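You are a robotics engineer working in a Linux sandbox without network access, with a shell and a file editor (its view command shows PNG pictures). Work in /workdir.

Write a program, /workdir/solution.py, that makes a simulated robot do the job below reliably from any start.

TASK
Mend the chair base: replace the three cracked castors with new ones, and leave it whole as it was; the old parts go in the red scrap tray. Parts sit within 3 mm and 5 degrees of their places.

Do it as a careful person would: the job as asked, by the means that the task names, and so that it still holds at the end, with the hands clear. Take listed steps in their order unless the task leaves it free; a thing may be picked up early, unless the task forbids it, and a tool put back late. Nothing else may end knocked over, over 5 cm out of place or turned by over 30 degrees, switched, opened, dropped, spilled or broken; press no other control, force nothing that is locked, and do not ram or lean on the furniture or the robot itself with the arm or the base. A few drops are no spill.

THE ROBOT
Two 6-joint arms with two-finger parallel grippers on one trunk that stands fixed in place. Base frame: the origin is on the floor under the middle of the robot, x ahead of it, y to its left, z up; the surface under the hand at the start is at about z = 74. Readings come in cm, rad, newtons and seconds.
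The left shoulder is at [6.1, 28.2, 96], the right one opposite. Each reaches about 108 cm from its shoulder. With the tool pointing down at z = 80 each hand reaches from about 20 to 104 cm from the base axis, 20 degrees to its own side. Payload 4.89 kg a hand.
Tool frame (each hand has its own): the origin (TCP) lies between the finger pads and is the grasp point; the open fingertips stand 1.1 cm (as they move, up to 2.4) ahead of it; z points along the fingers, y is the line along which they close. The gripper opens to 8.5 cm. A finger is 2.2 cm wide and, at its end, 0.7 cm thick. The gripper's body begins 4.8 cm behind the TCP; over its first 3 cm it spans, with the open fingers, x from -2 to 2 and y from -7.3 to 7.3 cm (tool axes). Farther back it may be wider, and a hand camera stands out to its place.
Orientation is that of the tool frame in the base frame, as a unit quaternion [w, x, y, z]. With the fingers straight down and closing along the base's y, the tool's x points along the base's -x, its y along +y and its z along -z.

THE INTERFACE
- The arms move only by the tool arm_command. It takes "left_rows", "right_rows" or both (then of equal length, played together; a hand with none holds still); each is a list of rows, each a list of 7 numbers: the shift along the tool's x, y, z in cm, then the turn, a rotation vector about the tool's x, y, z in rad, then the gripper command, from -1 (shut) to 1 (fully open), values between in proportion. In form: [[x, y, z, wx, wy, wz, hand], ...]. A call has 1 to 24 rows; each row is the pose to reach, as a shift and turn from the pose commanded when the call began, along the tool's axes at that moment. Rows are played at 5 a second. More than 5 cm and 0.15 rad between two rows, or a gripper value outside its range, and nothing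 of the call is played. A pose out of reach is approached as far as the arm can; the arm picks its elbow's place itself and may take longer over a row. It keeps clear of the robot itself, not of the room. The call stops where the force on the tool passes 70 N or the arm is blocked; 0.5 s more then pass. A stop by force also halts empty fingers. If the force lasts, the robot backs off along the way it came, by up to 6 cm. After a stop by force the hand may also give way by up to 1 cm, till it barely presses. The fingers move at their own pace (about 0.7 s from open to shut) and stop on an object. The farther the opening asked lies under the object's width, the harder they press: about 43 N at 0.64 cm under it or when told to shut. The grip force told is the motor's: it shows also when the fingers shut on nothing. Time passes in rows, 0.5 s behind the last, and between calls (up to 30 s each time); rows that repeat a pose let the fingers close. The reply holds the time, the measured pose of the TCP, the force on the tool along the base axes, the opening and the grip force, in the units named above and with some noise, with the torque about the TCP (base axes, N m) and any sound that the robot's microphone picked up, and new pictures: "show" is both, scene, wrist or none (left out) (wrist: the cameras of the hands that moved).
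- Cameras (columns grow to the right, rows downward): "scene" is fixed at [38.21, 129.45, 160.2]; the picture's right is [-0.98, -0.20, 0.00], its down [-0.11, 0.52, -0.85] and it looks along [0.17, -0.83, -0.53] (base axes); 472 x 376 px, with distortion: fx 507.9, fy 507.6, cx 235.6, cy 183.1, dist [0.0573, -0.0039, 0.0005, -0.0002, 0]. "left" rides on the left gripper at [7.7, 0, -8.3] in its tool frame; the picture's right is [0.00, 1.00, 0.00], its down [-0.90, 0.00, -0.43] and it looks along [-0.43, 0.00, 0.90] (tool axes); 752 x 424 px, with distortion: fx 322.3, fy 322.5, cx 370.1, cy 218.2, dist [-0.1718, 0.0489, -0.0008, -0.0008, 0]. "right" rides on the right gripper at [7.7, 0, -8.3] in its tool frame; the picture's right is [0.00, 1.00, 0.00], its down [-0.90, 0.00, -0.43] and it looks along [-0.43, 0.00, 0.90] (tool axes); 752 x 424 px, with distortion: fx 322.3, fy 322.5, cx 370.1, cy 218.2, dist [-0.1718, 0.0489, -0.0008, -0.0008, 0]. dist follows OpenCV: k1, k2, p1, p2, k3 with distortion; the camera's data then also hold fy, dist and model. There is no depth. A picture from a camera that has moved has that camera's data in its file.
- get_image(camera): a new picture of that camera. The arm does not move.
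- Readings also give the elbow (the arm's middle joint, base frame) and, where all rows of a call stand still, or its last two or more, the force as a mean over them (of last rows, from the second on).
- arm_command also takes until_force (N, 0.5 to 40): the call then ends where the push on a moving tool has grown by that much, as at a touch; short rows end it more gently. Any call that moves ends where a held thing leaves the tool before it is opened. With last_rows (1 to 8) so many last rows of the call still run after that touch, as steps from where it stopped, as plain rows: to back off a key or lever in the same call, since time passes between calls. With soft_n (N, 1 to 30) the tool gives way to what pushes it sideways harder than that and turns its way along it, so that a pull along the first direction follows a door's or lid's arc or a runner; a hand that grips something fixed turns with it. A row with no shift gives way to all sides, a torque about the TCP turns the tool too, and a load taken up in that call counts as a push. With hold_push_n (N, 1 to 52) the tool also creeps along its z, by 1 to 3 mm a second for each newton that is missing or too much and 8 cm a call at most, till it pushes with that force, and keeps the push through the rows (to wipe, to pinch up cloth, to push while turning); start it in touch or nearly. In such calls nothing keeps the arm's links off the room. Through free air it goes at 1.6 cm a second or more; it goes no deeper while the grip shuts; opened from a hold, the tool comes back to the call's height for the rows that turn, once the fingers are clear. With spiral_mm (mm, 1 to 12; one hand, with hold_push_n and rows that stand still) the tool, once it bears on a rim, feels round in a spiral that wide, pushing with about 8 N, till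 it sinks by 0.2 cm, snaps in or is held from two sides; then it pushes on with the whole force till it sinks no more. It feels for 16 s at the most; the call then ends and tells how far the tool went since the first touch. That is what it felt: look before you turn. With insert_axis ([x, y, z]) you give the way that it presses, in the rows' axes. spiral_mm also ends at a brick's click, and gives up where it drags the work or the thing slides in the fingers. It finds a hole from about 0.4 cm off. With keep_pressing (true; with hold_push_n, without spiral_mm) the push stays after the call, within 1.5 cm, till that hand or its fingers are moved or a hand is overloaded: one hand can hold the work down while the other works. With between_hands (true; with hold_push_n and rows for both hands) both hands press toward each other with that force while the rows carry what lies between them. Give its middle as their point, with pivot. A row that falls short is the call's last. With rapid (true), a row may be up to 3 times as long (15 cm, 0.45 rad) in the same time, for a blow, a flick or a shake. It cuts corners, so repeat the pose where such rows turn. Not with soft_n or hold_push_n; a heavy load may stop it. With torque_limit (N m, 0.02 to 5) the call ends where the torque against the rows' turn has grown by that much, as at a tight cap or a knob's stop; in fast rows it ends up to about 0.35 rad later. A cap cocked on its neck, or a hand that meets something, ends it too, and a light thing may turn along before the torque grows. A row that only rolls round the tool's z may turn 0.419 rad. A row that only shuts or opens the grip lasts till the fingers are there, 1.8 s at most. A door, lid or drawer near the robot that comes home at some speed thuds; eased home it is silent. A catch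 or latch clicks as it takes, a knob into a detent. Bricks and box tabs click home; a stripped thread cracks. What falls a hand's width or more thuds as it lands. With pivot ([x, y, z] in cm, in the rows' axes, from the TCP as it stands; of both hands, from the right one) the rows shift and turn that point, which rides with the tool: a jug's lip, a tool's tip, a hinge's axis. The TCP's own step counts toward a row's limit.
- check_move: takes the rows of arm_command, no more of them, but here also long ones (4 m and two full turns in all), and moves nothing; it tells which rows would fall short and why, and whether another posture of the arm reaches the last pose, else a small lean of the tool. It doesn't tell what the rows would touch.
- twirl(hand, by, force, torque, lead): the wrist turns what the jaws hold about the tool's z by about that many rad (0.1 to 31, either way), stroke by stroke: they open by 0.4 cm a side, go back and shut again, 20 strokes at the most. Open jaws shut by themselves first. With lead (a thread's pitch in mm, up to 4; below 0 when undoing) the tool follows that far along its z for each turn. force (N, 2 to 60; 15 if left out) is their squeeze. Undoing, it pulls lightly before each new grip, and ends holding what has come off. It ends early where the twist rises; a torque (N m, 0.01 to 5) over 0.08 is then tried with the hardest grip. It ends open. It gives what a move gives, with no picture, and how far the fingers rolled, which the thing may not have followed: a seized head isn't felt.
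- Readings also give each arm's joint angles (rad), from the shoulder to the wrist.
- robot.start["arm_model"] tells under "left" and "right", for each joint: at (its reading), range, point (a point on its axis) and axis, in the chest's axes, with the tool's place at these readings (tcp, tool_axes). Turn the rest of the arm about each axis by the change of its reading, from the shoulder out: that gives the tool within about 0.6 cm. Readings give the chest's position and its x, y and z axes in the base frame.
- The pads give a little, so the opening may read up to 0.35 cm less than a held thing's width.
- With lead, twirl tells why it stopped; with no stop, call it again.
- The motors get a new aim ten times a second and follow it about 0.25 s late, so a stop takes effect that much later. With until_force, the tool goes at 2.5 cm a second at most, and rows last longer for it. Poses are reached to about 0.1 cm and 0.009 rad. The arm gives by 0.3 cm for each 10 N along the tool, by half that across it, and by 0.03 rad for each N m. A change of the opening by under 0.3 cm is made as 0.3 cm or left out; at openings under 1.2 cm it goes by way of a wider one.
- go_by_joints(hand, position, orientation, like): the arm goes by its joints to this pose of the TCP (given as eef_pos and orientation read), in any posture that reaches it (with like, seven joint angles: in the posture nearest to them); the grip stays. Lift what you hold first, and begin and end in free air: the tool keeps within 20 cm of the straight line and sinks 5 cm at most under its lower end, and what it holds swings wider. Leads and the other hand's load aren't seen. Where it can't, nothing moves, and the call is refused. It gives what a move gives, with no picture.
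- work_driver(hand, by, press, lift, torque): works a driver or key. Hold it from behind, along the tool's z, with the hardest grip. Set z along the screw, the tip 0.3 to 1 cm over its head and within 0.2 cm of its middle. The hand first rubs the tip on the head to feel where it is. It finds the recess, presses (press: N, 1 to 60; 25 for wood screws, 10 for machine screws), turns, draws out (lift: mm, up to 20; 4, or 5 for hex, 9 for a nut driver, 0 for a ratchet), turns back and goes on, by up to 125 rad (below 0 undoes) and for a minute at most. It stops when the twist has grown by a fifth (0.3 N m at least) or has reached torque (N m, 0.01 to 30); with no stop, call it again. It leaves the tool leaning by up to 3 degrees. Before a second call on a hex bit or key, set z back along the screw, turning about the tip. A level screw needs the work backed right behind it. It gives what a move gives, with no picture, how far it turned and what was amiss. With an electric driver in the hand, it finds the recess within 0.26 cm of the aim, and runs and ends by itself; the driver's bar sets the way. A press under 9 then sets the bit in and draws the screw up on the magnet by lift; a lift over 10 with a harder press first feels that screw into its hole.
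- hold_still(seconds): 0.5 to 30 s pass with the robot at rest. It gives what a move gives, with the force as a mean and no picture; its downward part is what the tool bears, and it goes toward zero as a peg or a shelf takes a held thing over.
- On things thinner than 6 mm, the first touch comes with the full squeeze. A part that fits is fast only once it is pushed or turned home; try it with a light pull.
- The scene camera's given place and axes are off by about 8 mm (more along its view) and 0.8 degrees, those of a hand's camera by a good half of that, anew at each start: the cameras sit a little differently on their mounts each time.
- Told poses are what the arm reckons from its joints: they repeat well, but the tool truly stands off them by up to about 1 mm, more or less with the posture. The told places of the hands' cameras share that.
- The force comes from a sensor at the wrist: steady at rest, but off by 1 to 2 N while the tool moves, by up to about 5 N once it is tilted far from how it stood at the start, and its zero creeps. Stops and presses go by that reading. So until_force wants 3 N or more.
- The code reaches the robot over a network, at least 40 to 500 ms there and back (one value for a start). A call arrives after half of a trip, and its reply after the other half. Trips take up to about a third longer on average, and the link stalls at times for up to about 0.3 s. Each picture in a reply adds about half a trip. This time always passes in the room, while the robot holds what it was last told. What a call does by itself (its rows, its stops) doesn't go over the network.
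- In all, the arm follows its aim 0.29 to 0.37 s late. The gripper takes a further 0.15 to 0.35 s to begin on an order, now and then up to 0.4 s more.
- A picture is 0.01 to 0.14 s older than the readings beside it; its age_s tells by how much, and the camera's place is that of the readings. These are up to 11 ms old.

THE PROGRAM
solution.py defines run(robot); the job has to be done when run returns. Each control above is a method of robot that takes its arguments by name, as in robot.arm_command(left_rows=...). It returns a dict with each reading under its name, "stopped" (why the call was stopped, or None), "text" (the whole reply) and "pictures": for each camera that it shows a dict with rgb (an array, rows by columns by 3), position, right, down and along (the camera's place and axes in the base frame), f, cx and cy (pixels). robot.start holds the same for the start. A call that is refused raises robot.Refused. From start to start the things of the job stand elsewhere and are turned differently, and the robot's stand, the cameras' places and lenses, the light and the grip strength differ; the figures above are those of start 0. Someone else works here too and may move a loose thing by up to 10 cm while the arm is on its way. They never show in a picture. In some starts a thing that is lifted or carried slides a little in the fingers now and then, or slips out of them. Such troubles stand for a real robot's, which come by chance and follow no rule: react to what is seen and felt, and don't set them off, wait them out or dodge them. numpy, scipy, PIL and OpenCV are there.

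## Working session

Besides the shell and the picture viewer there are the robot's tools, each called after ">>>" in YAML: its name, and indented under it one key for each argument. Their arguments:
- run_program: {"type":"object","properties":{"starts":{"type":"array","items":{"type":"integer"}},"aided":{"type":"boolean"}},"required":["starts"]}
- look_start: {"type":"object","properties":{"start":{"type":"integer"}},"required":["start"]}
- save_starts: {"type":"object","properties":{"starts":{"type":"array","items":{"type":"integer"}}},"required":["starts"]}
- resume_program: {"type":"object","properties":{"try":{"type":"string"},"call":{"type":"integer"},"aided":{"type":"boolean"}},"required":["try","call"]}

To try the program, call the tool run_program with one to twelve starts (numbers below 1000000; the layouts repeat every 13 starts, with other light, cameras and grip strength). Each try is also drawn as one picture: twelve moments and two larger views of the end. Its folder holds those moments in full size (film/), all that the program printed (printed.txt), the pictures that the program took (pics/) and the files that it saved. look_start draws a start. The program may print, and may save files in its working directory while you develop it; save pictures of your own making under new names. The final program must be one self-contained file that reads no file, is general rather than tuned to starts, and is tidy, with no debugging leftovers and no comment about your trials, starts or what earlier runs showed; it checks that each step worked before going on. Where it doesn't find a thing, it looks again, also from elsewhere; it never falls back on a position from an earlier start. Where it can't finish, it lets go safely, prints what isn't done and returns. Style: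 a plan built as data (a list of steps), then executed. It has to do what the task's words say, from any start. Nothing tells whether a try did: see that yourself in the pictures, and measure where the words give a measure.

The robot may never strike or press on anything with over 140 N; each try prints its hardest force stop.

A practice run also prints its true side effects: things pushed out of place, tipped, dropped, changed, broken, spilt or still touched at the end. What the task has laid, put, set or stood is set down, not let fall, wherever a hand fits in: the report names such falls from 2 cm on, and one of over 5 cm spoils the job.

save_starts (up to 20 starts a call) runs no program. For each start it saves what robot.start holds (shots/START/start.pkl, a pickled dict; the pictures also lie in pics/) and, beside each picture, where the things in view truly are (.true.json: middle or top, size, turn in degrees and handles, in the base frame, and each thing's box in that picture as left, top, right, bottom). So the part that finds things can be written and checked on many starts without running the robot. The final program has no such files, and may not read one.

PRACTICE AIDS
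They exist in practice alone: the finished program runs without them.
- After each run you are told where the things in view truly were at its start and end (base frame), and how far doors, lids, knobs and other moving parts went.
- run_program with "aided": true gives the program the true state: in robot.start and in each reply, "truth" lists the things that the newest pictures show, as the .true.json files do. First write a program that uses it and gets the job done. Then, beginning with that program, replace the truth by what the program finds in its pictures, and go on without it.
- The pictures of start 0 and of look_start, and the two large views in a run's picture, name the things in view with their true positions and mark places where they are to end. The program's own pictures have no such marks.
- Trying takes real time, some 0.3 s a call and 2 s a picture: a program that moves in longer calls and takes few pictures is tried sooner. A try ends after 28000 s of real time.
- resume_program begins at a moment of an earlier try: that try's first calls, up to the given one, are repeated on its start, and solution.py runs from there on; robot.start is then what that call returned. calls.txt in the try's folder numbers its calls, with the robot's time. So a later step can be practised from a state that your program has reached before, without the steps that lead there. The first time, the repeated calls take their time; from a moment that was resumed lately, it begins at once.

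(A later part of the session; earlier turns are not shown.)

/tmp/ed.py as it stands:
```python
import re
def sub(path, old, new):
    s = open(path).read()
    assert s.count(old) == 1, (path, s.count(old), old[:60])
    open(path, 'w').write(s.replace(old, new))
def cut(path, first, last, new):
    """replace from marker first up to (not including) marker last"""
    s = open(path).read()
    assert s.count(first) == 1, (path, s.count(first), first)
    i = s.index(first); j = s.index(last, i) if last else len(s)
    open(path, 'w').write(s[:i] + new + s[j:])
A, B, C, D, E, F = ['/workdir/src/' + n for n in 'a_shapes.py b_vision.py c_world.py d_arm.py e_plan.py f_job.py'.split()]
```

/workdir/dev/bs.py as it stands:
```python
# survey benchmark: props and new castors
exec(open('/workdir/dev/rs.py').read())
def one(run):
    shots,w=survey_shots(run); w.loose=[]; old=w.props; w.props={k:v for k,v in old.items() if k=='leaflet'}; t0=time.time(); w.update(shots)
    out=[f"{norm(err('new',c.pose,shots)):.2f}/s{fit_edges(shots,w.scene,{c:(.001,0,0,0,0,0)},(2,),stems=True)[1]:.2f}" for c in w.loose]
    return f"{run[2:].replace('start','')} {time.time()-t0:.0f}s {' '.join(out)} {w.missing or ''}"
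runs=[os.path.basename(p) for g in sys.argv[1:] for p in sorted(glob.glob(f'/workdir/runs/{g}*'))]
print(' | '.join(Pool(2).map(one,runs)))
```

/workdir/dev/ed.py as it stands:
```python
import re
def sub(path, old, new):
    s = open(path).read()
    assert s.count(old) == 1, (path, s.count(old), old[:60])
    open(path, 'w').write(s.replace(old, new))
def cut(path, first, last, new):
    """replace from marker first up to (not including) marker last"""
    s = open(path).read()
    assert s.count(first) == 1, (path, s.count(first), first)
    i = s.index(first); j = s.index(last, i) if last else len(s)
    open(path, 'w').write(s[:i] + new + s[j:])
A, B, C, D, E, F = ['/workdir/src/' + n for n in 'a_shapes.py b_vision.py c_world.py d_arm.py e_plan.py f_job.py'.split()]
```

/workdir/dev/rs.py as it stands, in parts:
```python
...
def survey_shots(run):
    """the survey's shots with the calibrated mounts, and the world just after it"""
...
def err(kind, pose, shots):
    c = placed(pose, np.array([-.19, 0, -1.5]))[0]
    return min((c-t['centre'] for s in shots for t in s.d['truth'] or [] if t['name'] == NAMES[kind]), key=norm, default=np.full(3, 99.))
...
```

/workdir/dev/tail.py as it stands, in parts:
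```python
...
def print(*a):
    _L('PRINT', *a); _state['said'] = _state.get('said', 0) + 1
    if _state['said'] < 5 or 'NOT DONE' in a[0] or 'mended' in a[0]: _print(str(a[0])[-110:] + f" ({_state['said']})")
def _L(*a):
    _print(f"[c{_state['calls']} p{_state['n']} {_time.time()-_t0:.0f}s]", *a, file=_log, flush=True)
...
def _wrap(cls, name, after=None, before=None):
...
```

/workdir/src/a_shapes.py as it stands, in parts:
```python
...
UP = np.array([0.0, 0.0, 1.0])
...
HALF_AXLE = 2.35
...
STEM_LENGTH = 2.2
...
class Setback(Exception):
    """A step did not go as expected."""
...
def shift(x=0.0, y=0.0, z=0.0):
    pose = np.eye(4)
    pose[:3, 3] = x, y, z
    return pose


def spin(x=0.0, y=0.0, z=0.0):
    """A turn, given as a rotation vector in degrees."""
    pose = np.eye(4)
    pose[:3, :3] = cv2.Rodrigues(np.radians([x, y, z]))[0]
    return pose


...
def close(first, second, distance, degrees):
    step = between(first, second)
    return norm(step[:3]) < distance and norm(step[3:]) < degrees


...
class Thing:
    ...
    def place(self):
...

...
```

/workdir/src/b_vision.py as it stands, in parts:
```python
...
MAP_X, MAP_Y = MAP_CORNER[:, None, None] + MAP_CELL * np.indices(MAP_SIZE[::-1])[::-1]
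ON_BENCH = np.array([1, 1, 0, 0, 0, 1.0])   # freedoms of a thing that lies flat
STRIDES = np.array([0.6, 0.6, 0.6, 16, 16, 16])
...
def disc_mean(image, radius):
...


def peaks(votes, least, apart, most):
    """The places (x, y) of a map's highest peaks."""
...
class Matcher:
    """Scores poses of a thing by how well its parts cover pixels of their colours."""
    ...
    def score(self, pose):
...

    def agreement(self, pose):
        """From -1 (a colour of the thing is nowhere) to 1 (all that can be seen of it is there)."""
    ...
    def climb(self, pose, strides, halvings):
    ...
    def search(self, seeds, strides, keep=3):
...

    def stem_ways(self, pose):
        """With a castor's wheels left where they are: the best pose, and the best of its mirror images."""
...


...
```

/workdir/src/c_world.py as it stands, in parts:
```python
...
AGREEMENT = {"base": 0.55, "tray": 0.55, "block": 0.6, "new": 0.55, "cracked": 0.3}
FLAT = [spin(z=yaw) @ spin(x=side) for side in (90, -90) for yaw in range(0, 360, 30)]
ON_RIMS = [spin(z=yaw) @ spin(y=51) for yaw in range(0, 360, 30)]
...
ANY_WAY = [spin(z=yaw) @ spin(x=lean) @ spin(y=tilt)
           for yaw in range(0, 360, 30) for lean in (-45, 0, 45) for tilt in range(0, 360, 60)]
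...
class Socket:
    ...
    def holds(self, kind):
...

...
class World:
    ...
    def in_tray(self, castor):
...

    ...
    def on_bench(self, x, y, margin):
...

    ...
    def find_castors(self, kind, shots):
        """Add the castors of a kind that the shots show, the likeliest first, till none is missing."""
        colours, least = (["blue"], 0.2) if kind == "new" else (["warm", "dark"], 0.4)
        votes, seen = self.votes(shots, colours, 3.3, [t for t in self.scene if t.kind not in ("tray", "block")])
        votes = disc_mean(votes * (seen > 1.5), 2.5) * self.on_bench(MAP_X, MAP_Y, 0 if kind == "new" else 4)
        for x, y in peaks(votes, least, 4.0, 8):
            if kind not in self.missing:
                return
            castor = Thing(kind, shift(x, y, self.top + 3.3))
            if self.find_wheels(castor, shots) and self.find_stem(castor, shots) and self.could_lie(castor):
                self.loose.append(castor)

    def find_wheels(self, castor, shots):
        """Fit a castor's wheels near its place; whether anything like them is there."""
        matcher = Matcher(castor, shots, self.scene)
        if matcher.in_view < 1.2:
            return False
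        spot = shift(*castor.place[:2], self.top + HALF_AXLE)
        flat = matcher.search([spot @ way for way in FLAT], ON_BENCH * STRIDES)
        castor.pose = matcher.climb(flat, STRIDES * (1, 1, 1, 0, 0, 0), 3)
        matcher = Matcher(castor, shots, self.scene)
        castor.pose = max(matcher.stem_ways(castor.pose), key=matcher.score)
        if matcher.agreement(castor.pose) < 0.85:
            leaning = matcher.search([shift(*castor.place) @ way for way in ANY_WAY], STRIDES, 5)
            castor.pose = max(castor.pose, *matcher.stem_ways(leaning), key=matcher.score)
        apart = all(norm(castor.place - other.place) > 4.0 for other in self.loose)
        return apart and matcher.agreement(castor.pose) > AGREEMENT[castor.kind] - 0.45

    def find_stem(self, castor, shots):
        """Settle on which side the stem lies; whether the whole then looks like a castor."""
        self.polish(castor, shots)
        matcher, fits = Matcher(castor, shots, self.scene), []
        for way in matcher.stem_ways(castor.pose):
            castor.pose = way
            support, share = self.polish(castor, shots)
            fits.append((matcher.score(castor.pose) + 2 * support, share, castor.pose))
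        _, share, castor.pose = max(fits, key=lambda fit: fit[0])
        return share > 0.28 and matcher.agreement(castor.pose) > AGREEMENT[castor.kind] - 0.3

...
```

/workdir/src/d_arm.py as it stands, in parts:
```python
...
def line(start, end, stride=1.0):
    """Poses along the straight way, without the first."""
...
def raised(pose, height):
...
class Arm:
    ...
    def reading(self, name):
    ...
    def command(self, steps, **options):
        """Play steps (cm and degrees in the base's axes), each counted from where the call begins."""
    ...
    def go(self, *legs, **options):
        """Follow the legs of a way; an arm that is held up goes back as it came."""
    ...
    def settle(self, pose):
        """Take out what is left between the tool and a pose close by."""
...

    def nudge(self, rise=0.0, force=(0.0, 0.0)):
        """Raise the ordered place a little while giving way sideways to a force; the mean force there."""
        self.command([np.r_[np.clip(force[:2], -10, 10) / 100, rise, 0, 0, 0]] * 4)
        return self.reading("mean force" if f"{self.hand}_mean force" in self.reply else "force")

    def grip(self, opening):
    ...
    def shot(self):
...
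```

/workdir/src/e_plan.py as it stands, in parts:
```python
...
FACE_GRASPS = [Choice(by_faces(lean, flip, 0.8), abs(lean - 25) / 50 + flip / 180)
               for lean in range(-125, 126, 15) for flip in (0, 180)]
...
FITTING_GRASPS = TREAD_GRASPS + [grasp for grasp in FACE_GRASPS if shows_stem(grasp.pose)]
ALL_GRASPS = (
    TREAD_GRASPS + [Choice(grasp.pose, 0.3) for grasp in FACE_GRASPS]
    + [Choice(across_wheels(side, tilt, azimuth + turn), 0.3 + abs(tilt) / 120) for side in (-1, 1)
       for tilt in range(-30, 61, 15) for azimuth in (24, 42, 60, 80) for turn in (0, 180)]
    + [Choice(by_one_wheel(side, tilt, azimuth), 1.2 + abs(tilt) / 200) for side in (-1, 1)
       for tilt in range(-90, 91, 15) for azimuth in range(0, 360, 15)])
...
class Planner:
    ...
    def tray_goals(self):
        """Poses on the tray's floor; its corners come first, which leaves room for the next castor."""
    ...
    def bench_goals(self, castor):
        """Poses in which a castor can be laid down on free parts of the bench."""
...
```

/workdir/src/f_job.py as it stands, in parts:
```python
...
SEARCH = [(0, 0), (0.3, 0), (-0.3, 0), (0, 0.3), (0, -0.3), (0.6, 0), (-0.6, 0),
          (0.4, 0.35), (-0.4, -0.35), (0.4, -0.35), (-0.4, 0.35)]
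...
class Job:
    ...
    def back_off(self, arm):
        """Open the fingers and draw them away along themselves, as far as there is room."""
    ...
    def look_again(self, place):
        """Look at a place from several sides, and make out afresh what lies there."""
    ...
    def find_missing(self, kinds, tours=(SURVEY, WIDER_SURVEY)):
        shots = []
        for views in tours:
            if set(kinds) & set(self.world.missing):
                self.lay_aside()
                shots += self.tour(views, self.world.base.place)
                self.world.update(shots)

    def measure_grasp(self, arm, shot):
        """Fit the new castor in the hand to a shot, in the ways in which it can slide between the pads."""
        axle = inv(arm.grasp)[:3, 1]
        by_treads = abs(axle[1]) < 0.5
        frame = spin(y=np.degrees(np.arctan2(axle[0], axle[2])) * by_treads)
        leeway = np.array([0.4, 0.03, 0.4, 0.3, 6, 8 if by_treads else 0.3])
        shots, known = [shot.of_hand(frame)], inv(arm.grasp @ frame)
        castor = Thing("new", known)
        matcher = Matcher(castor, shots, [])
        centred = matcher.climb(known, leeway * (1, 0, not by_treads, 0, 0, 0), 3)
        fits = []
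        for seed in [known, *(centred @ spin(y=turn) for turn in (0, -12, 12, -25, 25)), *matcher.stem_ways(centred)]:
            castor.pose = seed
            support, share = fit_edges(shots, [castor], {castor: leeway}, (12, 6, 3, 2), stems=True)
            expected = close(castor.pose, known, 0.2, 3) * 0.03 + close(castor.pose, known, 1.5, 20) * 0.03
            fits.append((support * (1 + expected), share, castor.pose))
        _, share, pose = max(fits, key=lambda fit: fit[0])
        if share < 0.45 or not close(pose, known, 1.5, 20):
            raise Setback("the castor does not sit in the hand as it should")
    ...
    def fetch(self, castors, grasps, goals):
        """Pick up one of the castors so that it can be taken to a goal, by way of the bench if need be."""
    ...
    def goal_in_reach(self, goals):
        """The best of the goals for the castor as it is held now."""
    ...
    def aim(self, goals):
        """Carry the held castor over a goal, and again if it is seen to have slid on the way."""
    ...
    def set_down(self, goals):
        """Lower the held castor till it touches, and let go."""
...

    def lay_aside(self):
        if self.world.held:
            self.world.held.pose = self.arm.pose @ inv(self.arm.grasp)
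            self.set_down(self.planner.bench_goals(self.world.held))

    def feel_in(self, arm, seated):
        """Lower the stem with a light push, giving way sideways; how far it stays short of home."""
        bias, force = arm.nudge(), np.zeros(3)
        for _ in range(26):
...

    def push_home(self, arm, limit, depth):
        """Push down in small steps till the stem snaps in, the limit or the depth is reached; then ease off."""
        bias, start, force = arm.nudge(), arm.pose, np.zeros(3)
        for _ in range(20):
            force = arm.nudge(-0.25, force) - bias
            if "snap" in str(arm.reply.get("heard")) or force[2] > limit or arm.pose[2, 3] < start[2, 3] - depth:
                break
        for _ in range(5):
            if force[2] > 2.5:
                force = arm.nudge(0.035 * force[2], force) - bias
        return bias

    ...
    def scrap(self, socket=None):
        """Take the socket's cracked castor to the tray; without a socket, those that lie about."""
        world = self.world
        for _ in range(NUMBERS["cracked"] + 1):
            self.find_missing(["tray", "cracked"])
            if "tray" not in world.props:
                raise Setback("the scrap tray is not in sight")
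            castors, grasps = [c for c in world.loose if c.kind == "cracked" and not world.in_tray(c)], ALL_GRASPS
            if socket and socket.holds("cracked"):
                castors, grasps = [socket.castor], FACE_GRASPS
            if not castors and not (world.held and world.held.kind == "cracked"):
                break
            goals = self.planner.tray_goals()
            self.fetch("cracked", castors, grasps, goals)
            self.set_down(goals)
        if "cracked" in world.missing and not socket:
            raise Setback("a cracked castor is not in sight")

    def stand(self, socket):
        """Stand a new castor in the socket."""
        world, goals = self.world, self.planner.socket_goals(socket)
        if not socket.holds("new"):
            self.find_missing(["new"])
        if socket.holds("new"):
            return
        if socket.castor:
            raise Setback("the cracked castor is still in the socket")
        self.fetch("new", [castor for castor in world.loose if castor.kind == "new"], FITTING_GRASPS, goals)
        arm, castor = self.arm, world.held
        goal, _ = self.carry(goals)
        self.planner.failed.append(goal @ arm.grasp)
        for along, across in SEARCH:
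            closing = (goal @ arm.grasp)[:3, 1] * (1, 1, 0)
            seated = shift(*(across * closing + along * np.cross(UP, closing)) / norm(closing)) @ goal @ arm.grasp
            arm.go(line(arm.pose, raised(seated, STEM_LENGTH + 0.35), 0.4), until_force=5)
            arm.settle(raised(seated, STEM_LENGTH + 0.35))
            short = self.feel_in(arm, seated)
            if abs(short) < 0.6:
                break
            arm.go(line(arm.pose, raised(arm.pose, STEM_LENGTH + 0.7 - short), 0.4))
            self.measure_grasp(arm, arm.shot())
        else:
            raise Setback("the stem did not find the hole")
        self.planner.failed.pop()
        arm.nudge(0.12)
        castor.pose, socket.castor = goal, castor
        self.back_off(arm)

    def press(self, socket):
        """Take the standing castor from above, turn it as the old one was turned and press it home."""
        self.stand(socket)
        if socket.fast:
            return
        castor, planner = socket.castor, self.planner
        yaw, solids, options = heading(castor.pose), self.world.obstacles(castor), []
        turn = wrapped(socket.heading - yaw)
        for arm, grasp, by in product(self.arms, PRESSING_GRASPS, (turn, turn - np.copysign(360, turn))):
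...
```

```bash
cd /workdir && cat > /tmp/e2.py <<'EOF'
exec(open('/workdir/dev/ed.py').read())
sub(F, '''    def lay_aside(self):
        if self.world.held:
            self.world.held.pose = self.arm.pose @ inv(self.arm.grasp)
            self.set_down(self.planner.bench_goals(self.world.held))
''', '''    def lay_aside(self):
        """Free the hand of the castor that it may hold."""
        castor = self.world.held
        if castor:
            castor.pose = self.arm.pose @ inv(self.arm.grasp)
            self.set_down(self.planner.bench_goals(castor))
            self.look_again(castor.place)
''')
cut(F, '''            castors, grasps = [c for c in world.loose if c.kind == "cracked" and not world.in_tray(c)], ALL_GRASPS
''', '''        if "cracked" in world.missing and not socket:''', '''            goals = self.planner.tray_goals()
            if world.held and (world.held.kind == "new" or self.goal_in_reach(goals) is None):
                self.lay_aside()
            if not world.held:
                strays = [castor for castor in world.loose if castor.kind == "cracked" and not world.in_tray(castor)]
                if socket and socket.holds("cracked"):
                    self.fetch([socket.castor], FACE_GRASPS, goals)
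                elif strays:
                    self.fetch(strays, ALL_GRASPS, goals)
                else:
                    break
            self.set_down(goals)
''')
cut(F, '''        self.fetch("new", [castor''', '''    def press(self, socket):''', '''        self.lay_aside()
        self.fetch([castor for castor in world.loose if castor.kind == "new"], FITTING_GRASPS, goals)
        arm, castor, goal = self.arm, world.held, self.aim(goals)
        self.planner.failed.append(goal @ arm.grasp)
        for along, across in SEARCH:
            closing = (goal @ arm.grasp)[:3, 1] * (1, 1, 0)
            closing /= norm(closing)
            seated = shift(*(across * closing + along * np.cross(UP, closing))) @ goal @ arm.grasp
            arm.go(line(arm.pose, raised(seated, STEM_LENGTH + 0.35), 0.4), until_force=5)
            arm.settle(raised(seated, STEM_LENGTH + 0.35))
            short = self.feel_in(arm, seated)
            if abs(short) < 0.7 and self.is_walled_in(arm, closing):
                break
            arm.go(line(arm.pose, raised(arm.pose, STEM_LENGTH + 0.7 - short), 0.4))
            self.measure_grasp(arm, arm.shot())
        else:
            raise Setback("the stem did not find the hole")
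        self.planner.failed.pop()
        castor.pose, socket.castor = goal, castor
        self.back_off(arm)

''')
sub(F, '''    def push_home(self, arm, limit, depth):''', '''    def is_walled_in(self, arm, direction):
        """Take the push off the stem, and feel for the hole's wall to both sides."""
        arm.nudge(0.12)
        ahead, behind, _ = [arm.feel(distance * direction) @ direction for distance in (0.2, -0.4, 0.2)]
        self.dbg = ahead, behind
        return behind - ahead > 6

    def push_home(self, arm, limit, depth):''')
sub(D, '''    def nudge(self, rise=0.0, force=(0.0, 0.0)):
        """Raise the ordered place a little while giving way sideways to a force; the mean force there."""
        self.command([np.r_[np.clip(force[:2], -10, 10) / 100, rise, 0, 0, 0]] * 4)
        return self.reading("mean force" if f"{self.hand}_mean force" in self.reply else "force")
''', '''    def feel(self, step):
        """Shift the ordered place a little; the mean force there."""
        self.command([np.r_[step, 0, 0, 0]] * 4)
        return self.reading("mean force" if f"{self.hand}_mean force" in self.reply else "force")

    def nudge(self, rise=0.0, force=(0.0, 0.0)):
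        """Feel up or down while giving way sideways to a force."""
        return self.feel([*np.clip(force[:2], -10, 10) / 100, rise])
''')
open('/workdir/dev/tail.py','a').write("_wrap(Job, 'is_walled_in', lambda self, r, *a: _L('WALL', r, np.array(getattr(self, 'dbg', 0))))\n")
EOF
python3 /tmp/e2.py && cat dev/common.py | head -20; cat build.sh; grep -n "def find_castors" -A45 src_v1/c_world.py | head -80
```

```text
import sys,pickle,glob,time,json,os
exec(''.join(open(f).read() for f in sorted(glob.glob('/workdir/src/*.py'))))
np.set_printoptions(precision=2,suppress=True,linewidth=200)
def toolpose(r,h):
    q=r[h+'_orientation']; T=shift(*r[h+'_eef_pos']); T[:3,:3]=Rotation.from_quat(list(q[1:])+list(q[:1])).as_matrix(); return T
def mk(d,eyes):
    h=d['cam']; r=d['read']; T=toolpose(r,h)
    return Shot(d['pic'],eyes[h],T,hand_parts(r[h+'_grip_width']))
def overlay(shot,scene,z=1):
    im=(255*np.clip(shot.colour/1.5,0,1)**.7).astype(np.uint8); im[~shot.usable]=im[~shot.usable]*.6+[40,0,40]
    im=cv2.resize(im,None,fx=z,fy=z,interpolation=cv2.INTER_CUBIC)
    for t,p,px,rim in shot.labels(scene)[1]: cv2.polylines(im,[(((px[rim]+.5)*z-.5)*16).astype(np.int32)],True,(0,255,0),1,cv2.LINE_AA,4)
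    return im[...,::-1]
def truths(s):
    out={}
    for f in glob.glob(f'/workdir/runs/007_start{s}/snap*'):
        for t in pickle.load(open(f,'rb'))['truth'] or []:
            if 'centre' in t: out[(t['name'],tuple(np.round(t['centre'])))]=t
    return list(out.values())
#!/bin/sh
cd /workdir
cat src/*.py > solution.py
for f in "$@"; do cat dev/$f.py >> solution.py; done
python3 -m py_compile solution.py && (python3 -m pyflakes solution.py 2>/dev/null; wc -l solution.py)
202:    def find_castors(self, kind, shots):
203-        """Add the castors of a kind that the shots show, the likeliest first, till none is missing."""
204-        colours, least = (["blue"], 0.2) if kind == "new" else (["warm", "dark"], 0.4)
205-        votes, seen = self.votes(shots, colours, 3.3, [t for t in self.scene if t.kind not in ("tray", "block")])
206-        votes = disc_mean(votes * (seen > 1.5), 2.5) * self.on_bench(MAP_X, MAP_Y, 0 if kind == "new" else 4)
207-        for x, y in peaks(votes, least, 4.0, 8):
208-            if kind not in self.missing:
209-                return
210-            castor = Thing(kind, shift(x, y, self.top + 3.3))
211-            matcher = Matcher(castor, shots, self.scene)
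212-            if matcher.in_view < 1.2:
213-                continue
214-            flat = matcher.search([shift(x, y, self.top + HALF_AXLE) @ way for way in FLAT], ON_BENCH * STRIDES)
215-            castor.pose = matcher.stem_search(matcher.climb(flat, STRIDES * (1, 1, 1, 0, 0, 0), 3))
216-            if matcher.agreement(castor.pose) < 0.85:
217-                leaning = matcher.search([shift(*castor.place) @ way for way in ANY_WAY], STRIDES, 5)
218-                castor.pose = max(castor.pose, matcher.stem_search(leaning), key=matcher.score)
219-            apart = all(norm(castor.place - other.place) > 4.0 for other in self.loose)
220-            if apart and self.confirm(castor, shots) and self.could_lie(castor):
221-                self.loose.append(castor)
222-
223-    def could_lie(self, castor):
224-        """A loose castor rests on something and is sunk into nothing."""
225-        ground = box((0, -200, 0), (200, 200, self.top))
226-        gap = clearance(placed_balls(castor.pose, CASTOR_BALLS), solids_of(self.scene) + [ground])
227-        rests = -1.0 < gap < (3.5 if "block" in self.missing else 1.0)
228-        return rests and self.on_bench(*castor.place[:2], 0) and castor.place[2] > self.top + 1.8
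229-
230-    def update(self, shots):
231-        """Drop the loose things that are no longer in their places, and look for what is missing."""
232-        for castor in list(self.loose):
233-            if self.confirm(castor, shots) is False:
234-                self.loose.remove(castor)
235-        for kind in ("tray", "block"):
236-            if kind in self.props and self.confirm(self.props[kind], shots) is False:
237-                del self.props[kind]
238-        self.read_sockets(shots)
239-        for kind in self.missing:
240-            (self.find_castors if kind in CASTORS else self.find_prop)(kind, shots)
```

```bash
cd /workdir && export OMP_NUM_THREADS=1 OPENBLAS_NUM_THREADS=1 && cat > /tmp/d1.py <<'EOF'
exec(open('/workdir/dev/rs.py').read())
for run in ('009_start1','012_start1'):
    shots,w=survey_shots(run); w.loose=[]
    print([ (t['centre'],t['tilt']) for t in shots[0].d['truth']+shots[-1].d['truth'] if t['name']=='blue castor' and t['centre'][2]<83])
    votes, seen = w.votes(shots, ['blue'], 3.3, [t for t in w.scene if t.kind not in ("tray", "block")])
    votes = disc_mean(votes * (seen > 1.5), 2.5) * w.on_bench(MAP_X, MAP_Y, 0)
    ims=[]
    for x,y in peaks(votes,.2,4.,3):
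        castor=Thing('new',shift(x,y,w.top+3.3))
        m=Matcher(castor,shots,w.scene)
        spot = shift(*castor.place[:2], w.top + HALF_AXLE)
        flat = m.search([spot @ way for way in FLAT], ON_BENCH * STRIDES)
        castor.pose = m.climb(flat, STRIDES * (1, 1, 1, 0, 0, 0), 3)
        m = Matcher(castor, shots, w.scene)
        castor.pose = max(m.stem_ways(castor.pose), key=m.score)
        print(x,y,'flat',castor.place,round(m.score(castor.pose)),round(m.agreement(castor.pose),2),err('new',castor.pose,shots))
        leaning = m.search([shift(*castor.place) @ way for way in ANY_WAY], STRIDES, 5)
        for p in [leaning]+m.stem_ways(leaning): print('   lean',p[:3,3],round(m.score(p)),round(m.agreement(p),2),err('new',p,shots))
EOF
python3 /tmp/d1.py
```

```text
[([53.3, 32.1, 76.3], 90), ([43.9, 27.7, 78.1], 31), ([72.6, 18.4, 76.3], 90), ([53.3, 32.1, 76.3], 90), ([43.9, 27.7, 78.1], 31), ([72.6, 18.4, 76.3], 90)]
74.0 19.5 flat [73.63 19.28 76.37] 1697 0.93 [-0.01 -0.23  0.07]
   lean [73.03 19.28 76.45] 857 0.62 [ 0.62 -0.03  1.34]
   lean [73.03 19.28 76.45] 868 0.61 [0.62 0.06 1.4 ]
   lean [73.03 19.28 76.45] 706 0.56 [0.43 1.69 1.42]
52.0 32.5 flat [52.   32.5  76.37] 1976 0.98 [ 0.11 -0.15  0.07]
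   lean [52.45 32.27 75.47] 946 0.71 [-0.19  0.67  0.44]
   lean [52.45 32.27 75.47] 946 0.71 [-0.19  0.67  0.44]
   lean [52.45 32.27 75.47] 833 0.46 [ 0.55  0.6  -1.23]
43.0 31.0 flat [43.   30.7  76.37] -133 -0.02 [ 0.39  2.22 -1.73]
   lean [43.52 29.8  76.97] 765 0.35 [ 0.62  2.   -2.27]
   lean [43.52 29.8  76.97] 765 0.35 [ 0.62  2.   -2.27]
   lean [43.52 29.8  76.97] 761 0.3 [ 1.01  2.11 -1.74]
[([53.3, 32.1, 76.3], 90), ([43.9, 27.7, 78.1], 31), ([72.6, 18.4, 76.3], 90), ([53.3, 32.1, 76.3], 90), ([43.9, 27.7, 78.1], 31), ([72.6, 18.4, 76.3], 90)]
74.0 19.5 flat [73.63 19.35 76.31] 1676 0.96 [ 0.03 -0.19  0.01]
   lean [73.4  19.28 76.01] 927 0.61 [0.83 0.06 0.98]
   lean [73.4  19.28 76.01] 927 0.61 [0.83 0.06 0.98]
   lean [73.4  19.28 76.01] 807 0.58 [0.77 1.69 0.98]
52.0 32.5 flat [52.   32.5  76.31] 1949 0.98 [ 0.11 -0.15  0.01]
   lean [52.45 32.12 75.41] 941 0.71 [-0.19  0.52  0.38]
   lean [52.45 32.12 75.41] 941 0.71 [-0.19  0.52  0.38]
   lean [52.45 32.12 75.41] 834 0.47 [ 0.55  0.45 -1.3 ]
43.0 31.0 flat [43.   30.7  76.31] -136 -0.01 [ 0.39  2.22 -1.79]
   lean [43.6  29.27 77.06] 776 0.33 [ 1.11  1.35 -1.53]
   lean [43.6  29.27 77.06] 776 0.33 [ 1.11  1.35 -1.53]
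   lean [43.6  29.27 77.06] 726 0.32 [ 0.67  1.12 -2.11]
```

```bash
cd /workdir && export OMP_NUM_THREADS=1 OPENBLAS_NUM_THREADS=1 && cat > /tmp/e3.py <<'EOF'
exec(open('/workdir/dev/ed.py').read())
cut(C, '''        votes, seen = self.votes(shots, colours, 3.3''', '''            if self.find_wheels(castor, shots)''', '''        known = [thing for thing in self.scene if thing.kind not in ("tray", "block")]
        inside, maps = self.on_bench(MAP_X, MAP_Y, 0 if kind == "new" else 4), {}
        for height in (2.8, 4.2, 5.6):
            votes, seen = self.votes(shots, colours, height, known)
            maps[height] = disc_mean(votes * (seen > 1.5), 2.5) * inside
        for x, y in peaks(np.max(list(maps.values()), axis=0), least, 4.0, 8):
            if kind not in self.missing:
                return
            height = max(maps, key=lambda height: maps[height][(MAP_X == x) & (MAP_Y == y)])
            castor = Thing(kind, shift(x, y, self.top + height))
''')
cut(C, '''        spot = shift(*castor.place[:2], self.top + HALF_AXLE)''', '''        apart = all(''', '''        spots = shift(*castor.place), shift(*castor.place[:2], self.top + HALF_AXLE)
        flat = matcher.search([spot @ way for spot in spots for way in FLAT], ON_BENCH * STRIDES, 4)
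        castor.pose = matcher.climb(flat, STRIDES * (1, 1, 1, 0, 0, 0), 3)
        matcher = Matcher(castor, shots, self.scene)
        castor.pose = max(matcher.stem_ways(castor.pose), key=matcher.score)
        spot = spots[0]
        for _ in range(3):
            if matcher.agreement(castor.pose) < 0.85:
                leaning = matcher.search([spot @ way for way in ANY_WAY], STRIDES, 4)
                castor.pose = max(castor.pose, *matcher.stem_ways(leaning), key=matcher.score)
                if close(spot, shift(*castor.place), 0.7, 1):
                    break
                spot = shift(*castor.place)
''')
EOF
python3 /tmp/e3.py && time python3 dev/bs.py 009 012
```

```text
9_1 11s 0.15/s0.66 0.15/s0.78 0.10/s0.71  | 9_10 9s 0.05/s0.82 0.07/s0.78 0.08/s0.86  | 9_11 15s 0.05/s0.79 0.03/s0.82 0.06/s0.80  | 9_12 10s 0.04/s0.80 0.05/s0.85 0.07/s0.83  | 9_2 10s 0.07/s0.85 0.07/s0.85 0.09/s0.84  | 9_3 10s 0.11/s0.82 0.10/s0.83 0.07/s0.83  | 9_4 10s 0.08/s0.84 0.14/s0.82 0.13/s0.82  | 9_5 9s 0.21/s0.75 0.22/s0.79 0.22/s0.75  | 9_6 10s 0.10/s0.74 0.10/s0.80 0.06/s0.83  | 9_7 9s 0.06/s0.82 0.09/s0.79 0.10/s0.85  | 9_8 10s 0.23/s0.77 0.24/s0.75 0.13/s0.74  | 9_9 11s 0.12/s0.83 0.14/s0.85 0.11/s0.82  | 2_1 11s 0.25/s0.59 0.15/s0.78 0.10/s0.66  | 2_11 12s 0.02/s0.77 0.04/s0.80 0.05/s0.80  | 2_12 10s 0.13/s0.80 0.15/s0.84 0.15/s0.84  | 2_3 9s 0.12/s0.82 0.08/s0.81 0.08/s0.82  | 2_4 10s 0.08/s0.84 0.14/s0.81 0.13/s0.82  | 2_6 10s 0.12/s0.73 0.10/s0.80 0.05/s0.81  | 2_7 9s 0.10/s0.84 0.10/s0.80 0.10/s0.86  | 2_9 10s 0.08/s0.84 0.08/s0.87 0.08/s0.81 
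real	1m58.929s
user	3m36.084s
sys	0m1.340s
```

```bash
cd /workdir && export OMP_NUM_THREADS=1 OPENBLAS_NUM_THREADS=1 && cat > /tmp/e4.py <<'EOF'
exec(open('/workdir/dev/ed.py').read())
sub(C, '''        return share > 0.28 and''', '''        return share > EDGE_SHARE[castor.kind] and''')
sub(C, '''FLAT = [spin(z=yaw) @ spin(x=side)''', '''EDGE_SHARE = {"new": 0.42, "cracked": 0.28}
FLAT = [spin(z=yaw) @ spin(x=side)''')
EOF
python3 /tmp/e4.py; cat dev/bc.py; time python3 dev/bc.py
```

```text
# cracked-castor detector benchmark on the closing tours and some glances
exec(open('/workdir/dev/rs.py').read())
NUMBERS['cracked']=9
def one(job):
    run,ns=job
    if ns is None:
        n=len(glob.glob(f'/workdir/runs/{run}/shot_*.pkl')); ns=range(n-9,n+1)
    shots=[load(run,n) for n in ns]; w=world_of(shots[-1].d); w.loose=[c for c in w.loose if c.kind=='new']; out=[]; t0=time.time()
    f=w.find_stem
    def g(c,shots):
        r=f(c,shots); m=Matcher(c,shots,w.scene); sup,share=fit_edges(shots,[*w.scene,c],{c:(.001,0,0,0,0,0)},(2,),stems=True)
        e=norm(err('cracked',c.pose,shots))
        if w.could_lie(c) or e<3: out.append(f"{'+' if r and w.could_lie(c) else '-'}{e:.1f}:a{m.agreement(c.pose):.2f},s{share:.2f}")
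        return r
    w.find_stem=g; w.find_castors('cracked',shots)
    return f'{run} {time.time()-t0:.0f}s '+' '.join(out)
jobs=[(f'012_start{s}',None) for s in (1,3,4,7,9,11,12)]+[('012_start9',range(15,19)),('012_start9',range(78,88)),('009_start3',range(18,22)),('009_start1',range(57,61)),('009_start11',range(31,35)),('009_start11',range(35,39))]
for r in Pool(2).imap(one,jobs): print(r)
012_start1 20s +0.1:a0.74,s0.53 +0.2:a0.55,s0.68 +1.7:a0.48,s0.46
012_start3 32s +0.2:a0.68,s0.51 +0.1:a0.45,s0.54 +1.8:a0.61,s0.48 -62.6:a0.42,s0.18
012_start4 19s +0.2:a0.64,s0.55 +0.1:a0.74,s0.44 +0.1:a0.42,s0.56 -68.3:a-0.10,s0.12
012_start7 20s +0.2:a0.63,s0.56 +0.1:a0.79,s0.50 +1.7:a0.65,s0.43
012_start9 17s +0.0:a0.68,s0.56 +0.1:a0.56,s0.61 +1.0:a0.63,s0.35 -43.4:a0.11,s0.05 -32.0:a0.20,s0.14
012_start11 19s +0.0:a0.67,s0.59 +0.0:a0.66,s0.64 +1.7:a0.67,s0.48
012_start12 18s +0.1:a0.78,s0.57 +1.7:a0.61,s0.49 +0.2:a0.36,s0.45
012_start9 18s +0.0:a0.92,s0.69 -22.3:a0.56,s0.23 +2.1:a0.28,s0.45 -22.8:a0.59,s0.21 -24.0:a0.61,s0.18
012_start9 29s +2.4:a0.28,s0.30 +0.0:a0.03,s0.52 -3.2:a0.14,s0.25
009_start3 15s +0.2:a0.63,s0.55 +0.8:a0.47,s0.30
009_start1 19s +1.2:a0.72,s0.45 +0.4:a0.82,s0.50 +1.7:a0.55,s0.46 -51.5:a0.04,s0.11
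009_start11 9s +0.4:a0.75,s0.56 -1.1:a0.46,s0.24 +0.5:a0.56,s0.53 +0.4:a0.54,s0.35
009_start11 15s 
real	2m11.082s
user	4m14.195s
sys	0m0.612s
```

```bash
cd /workdir && ./build.sh tail
```

```text
1739 solution.py
```

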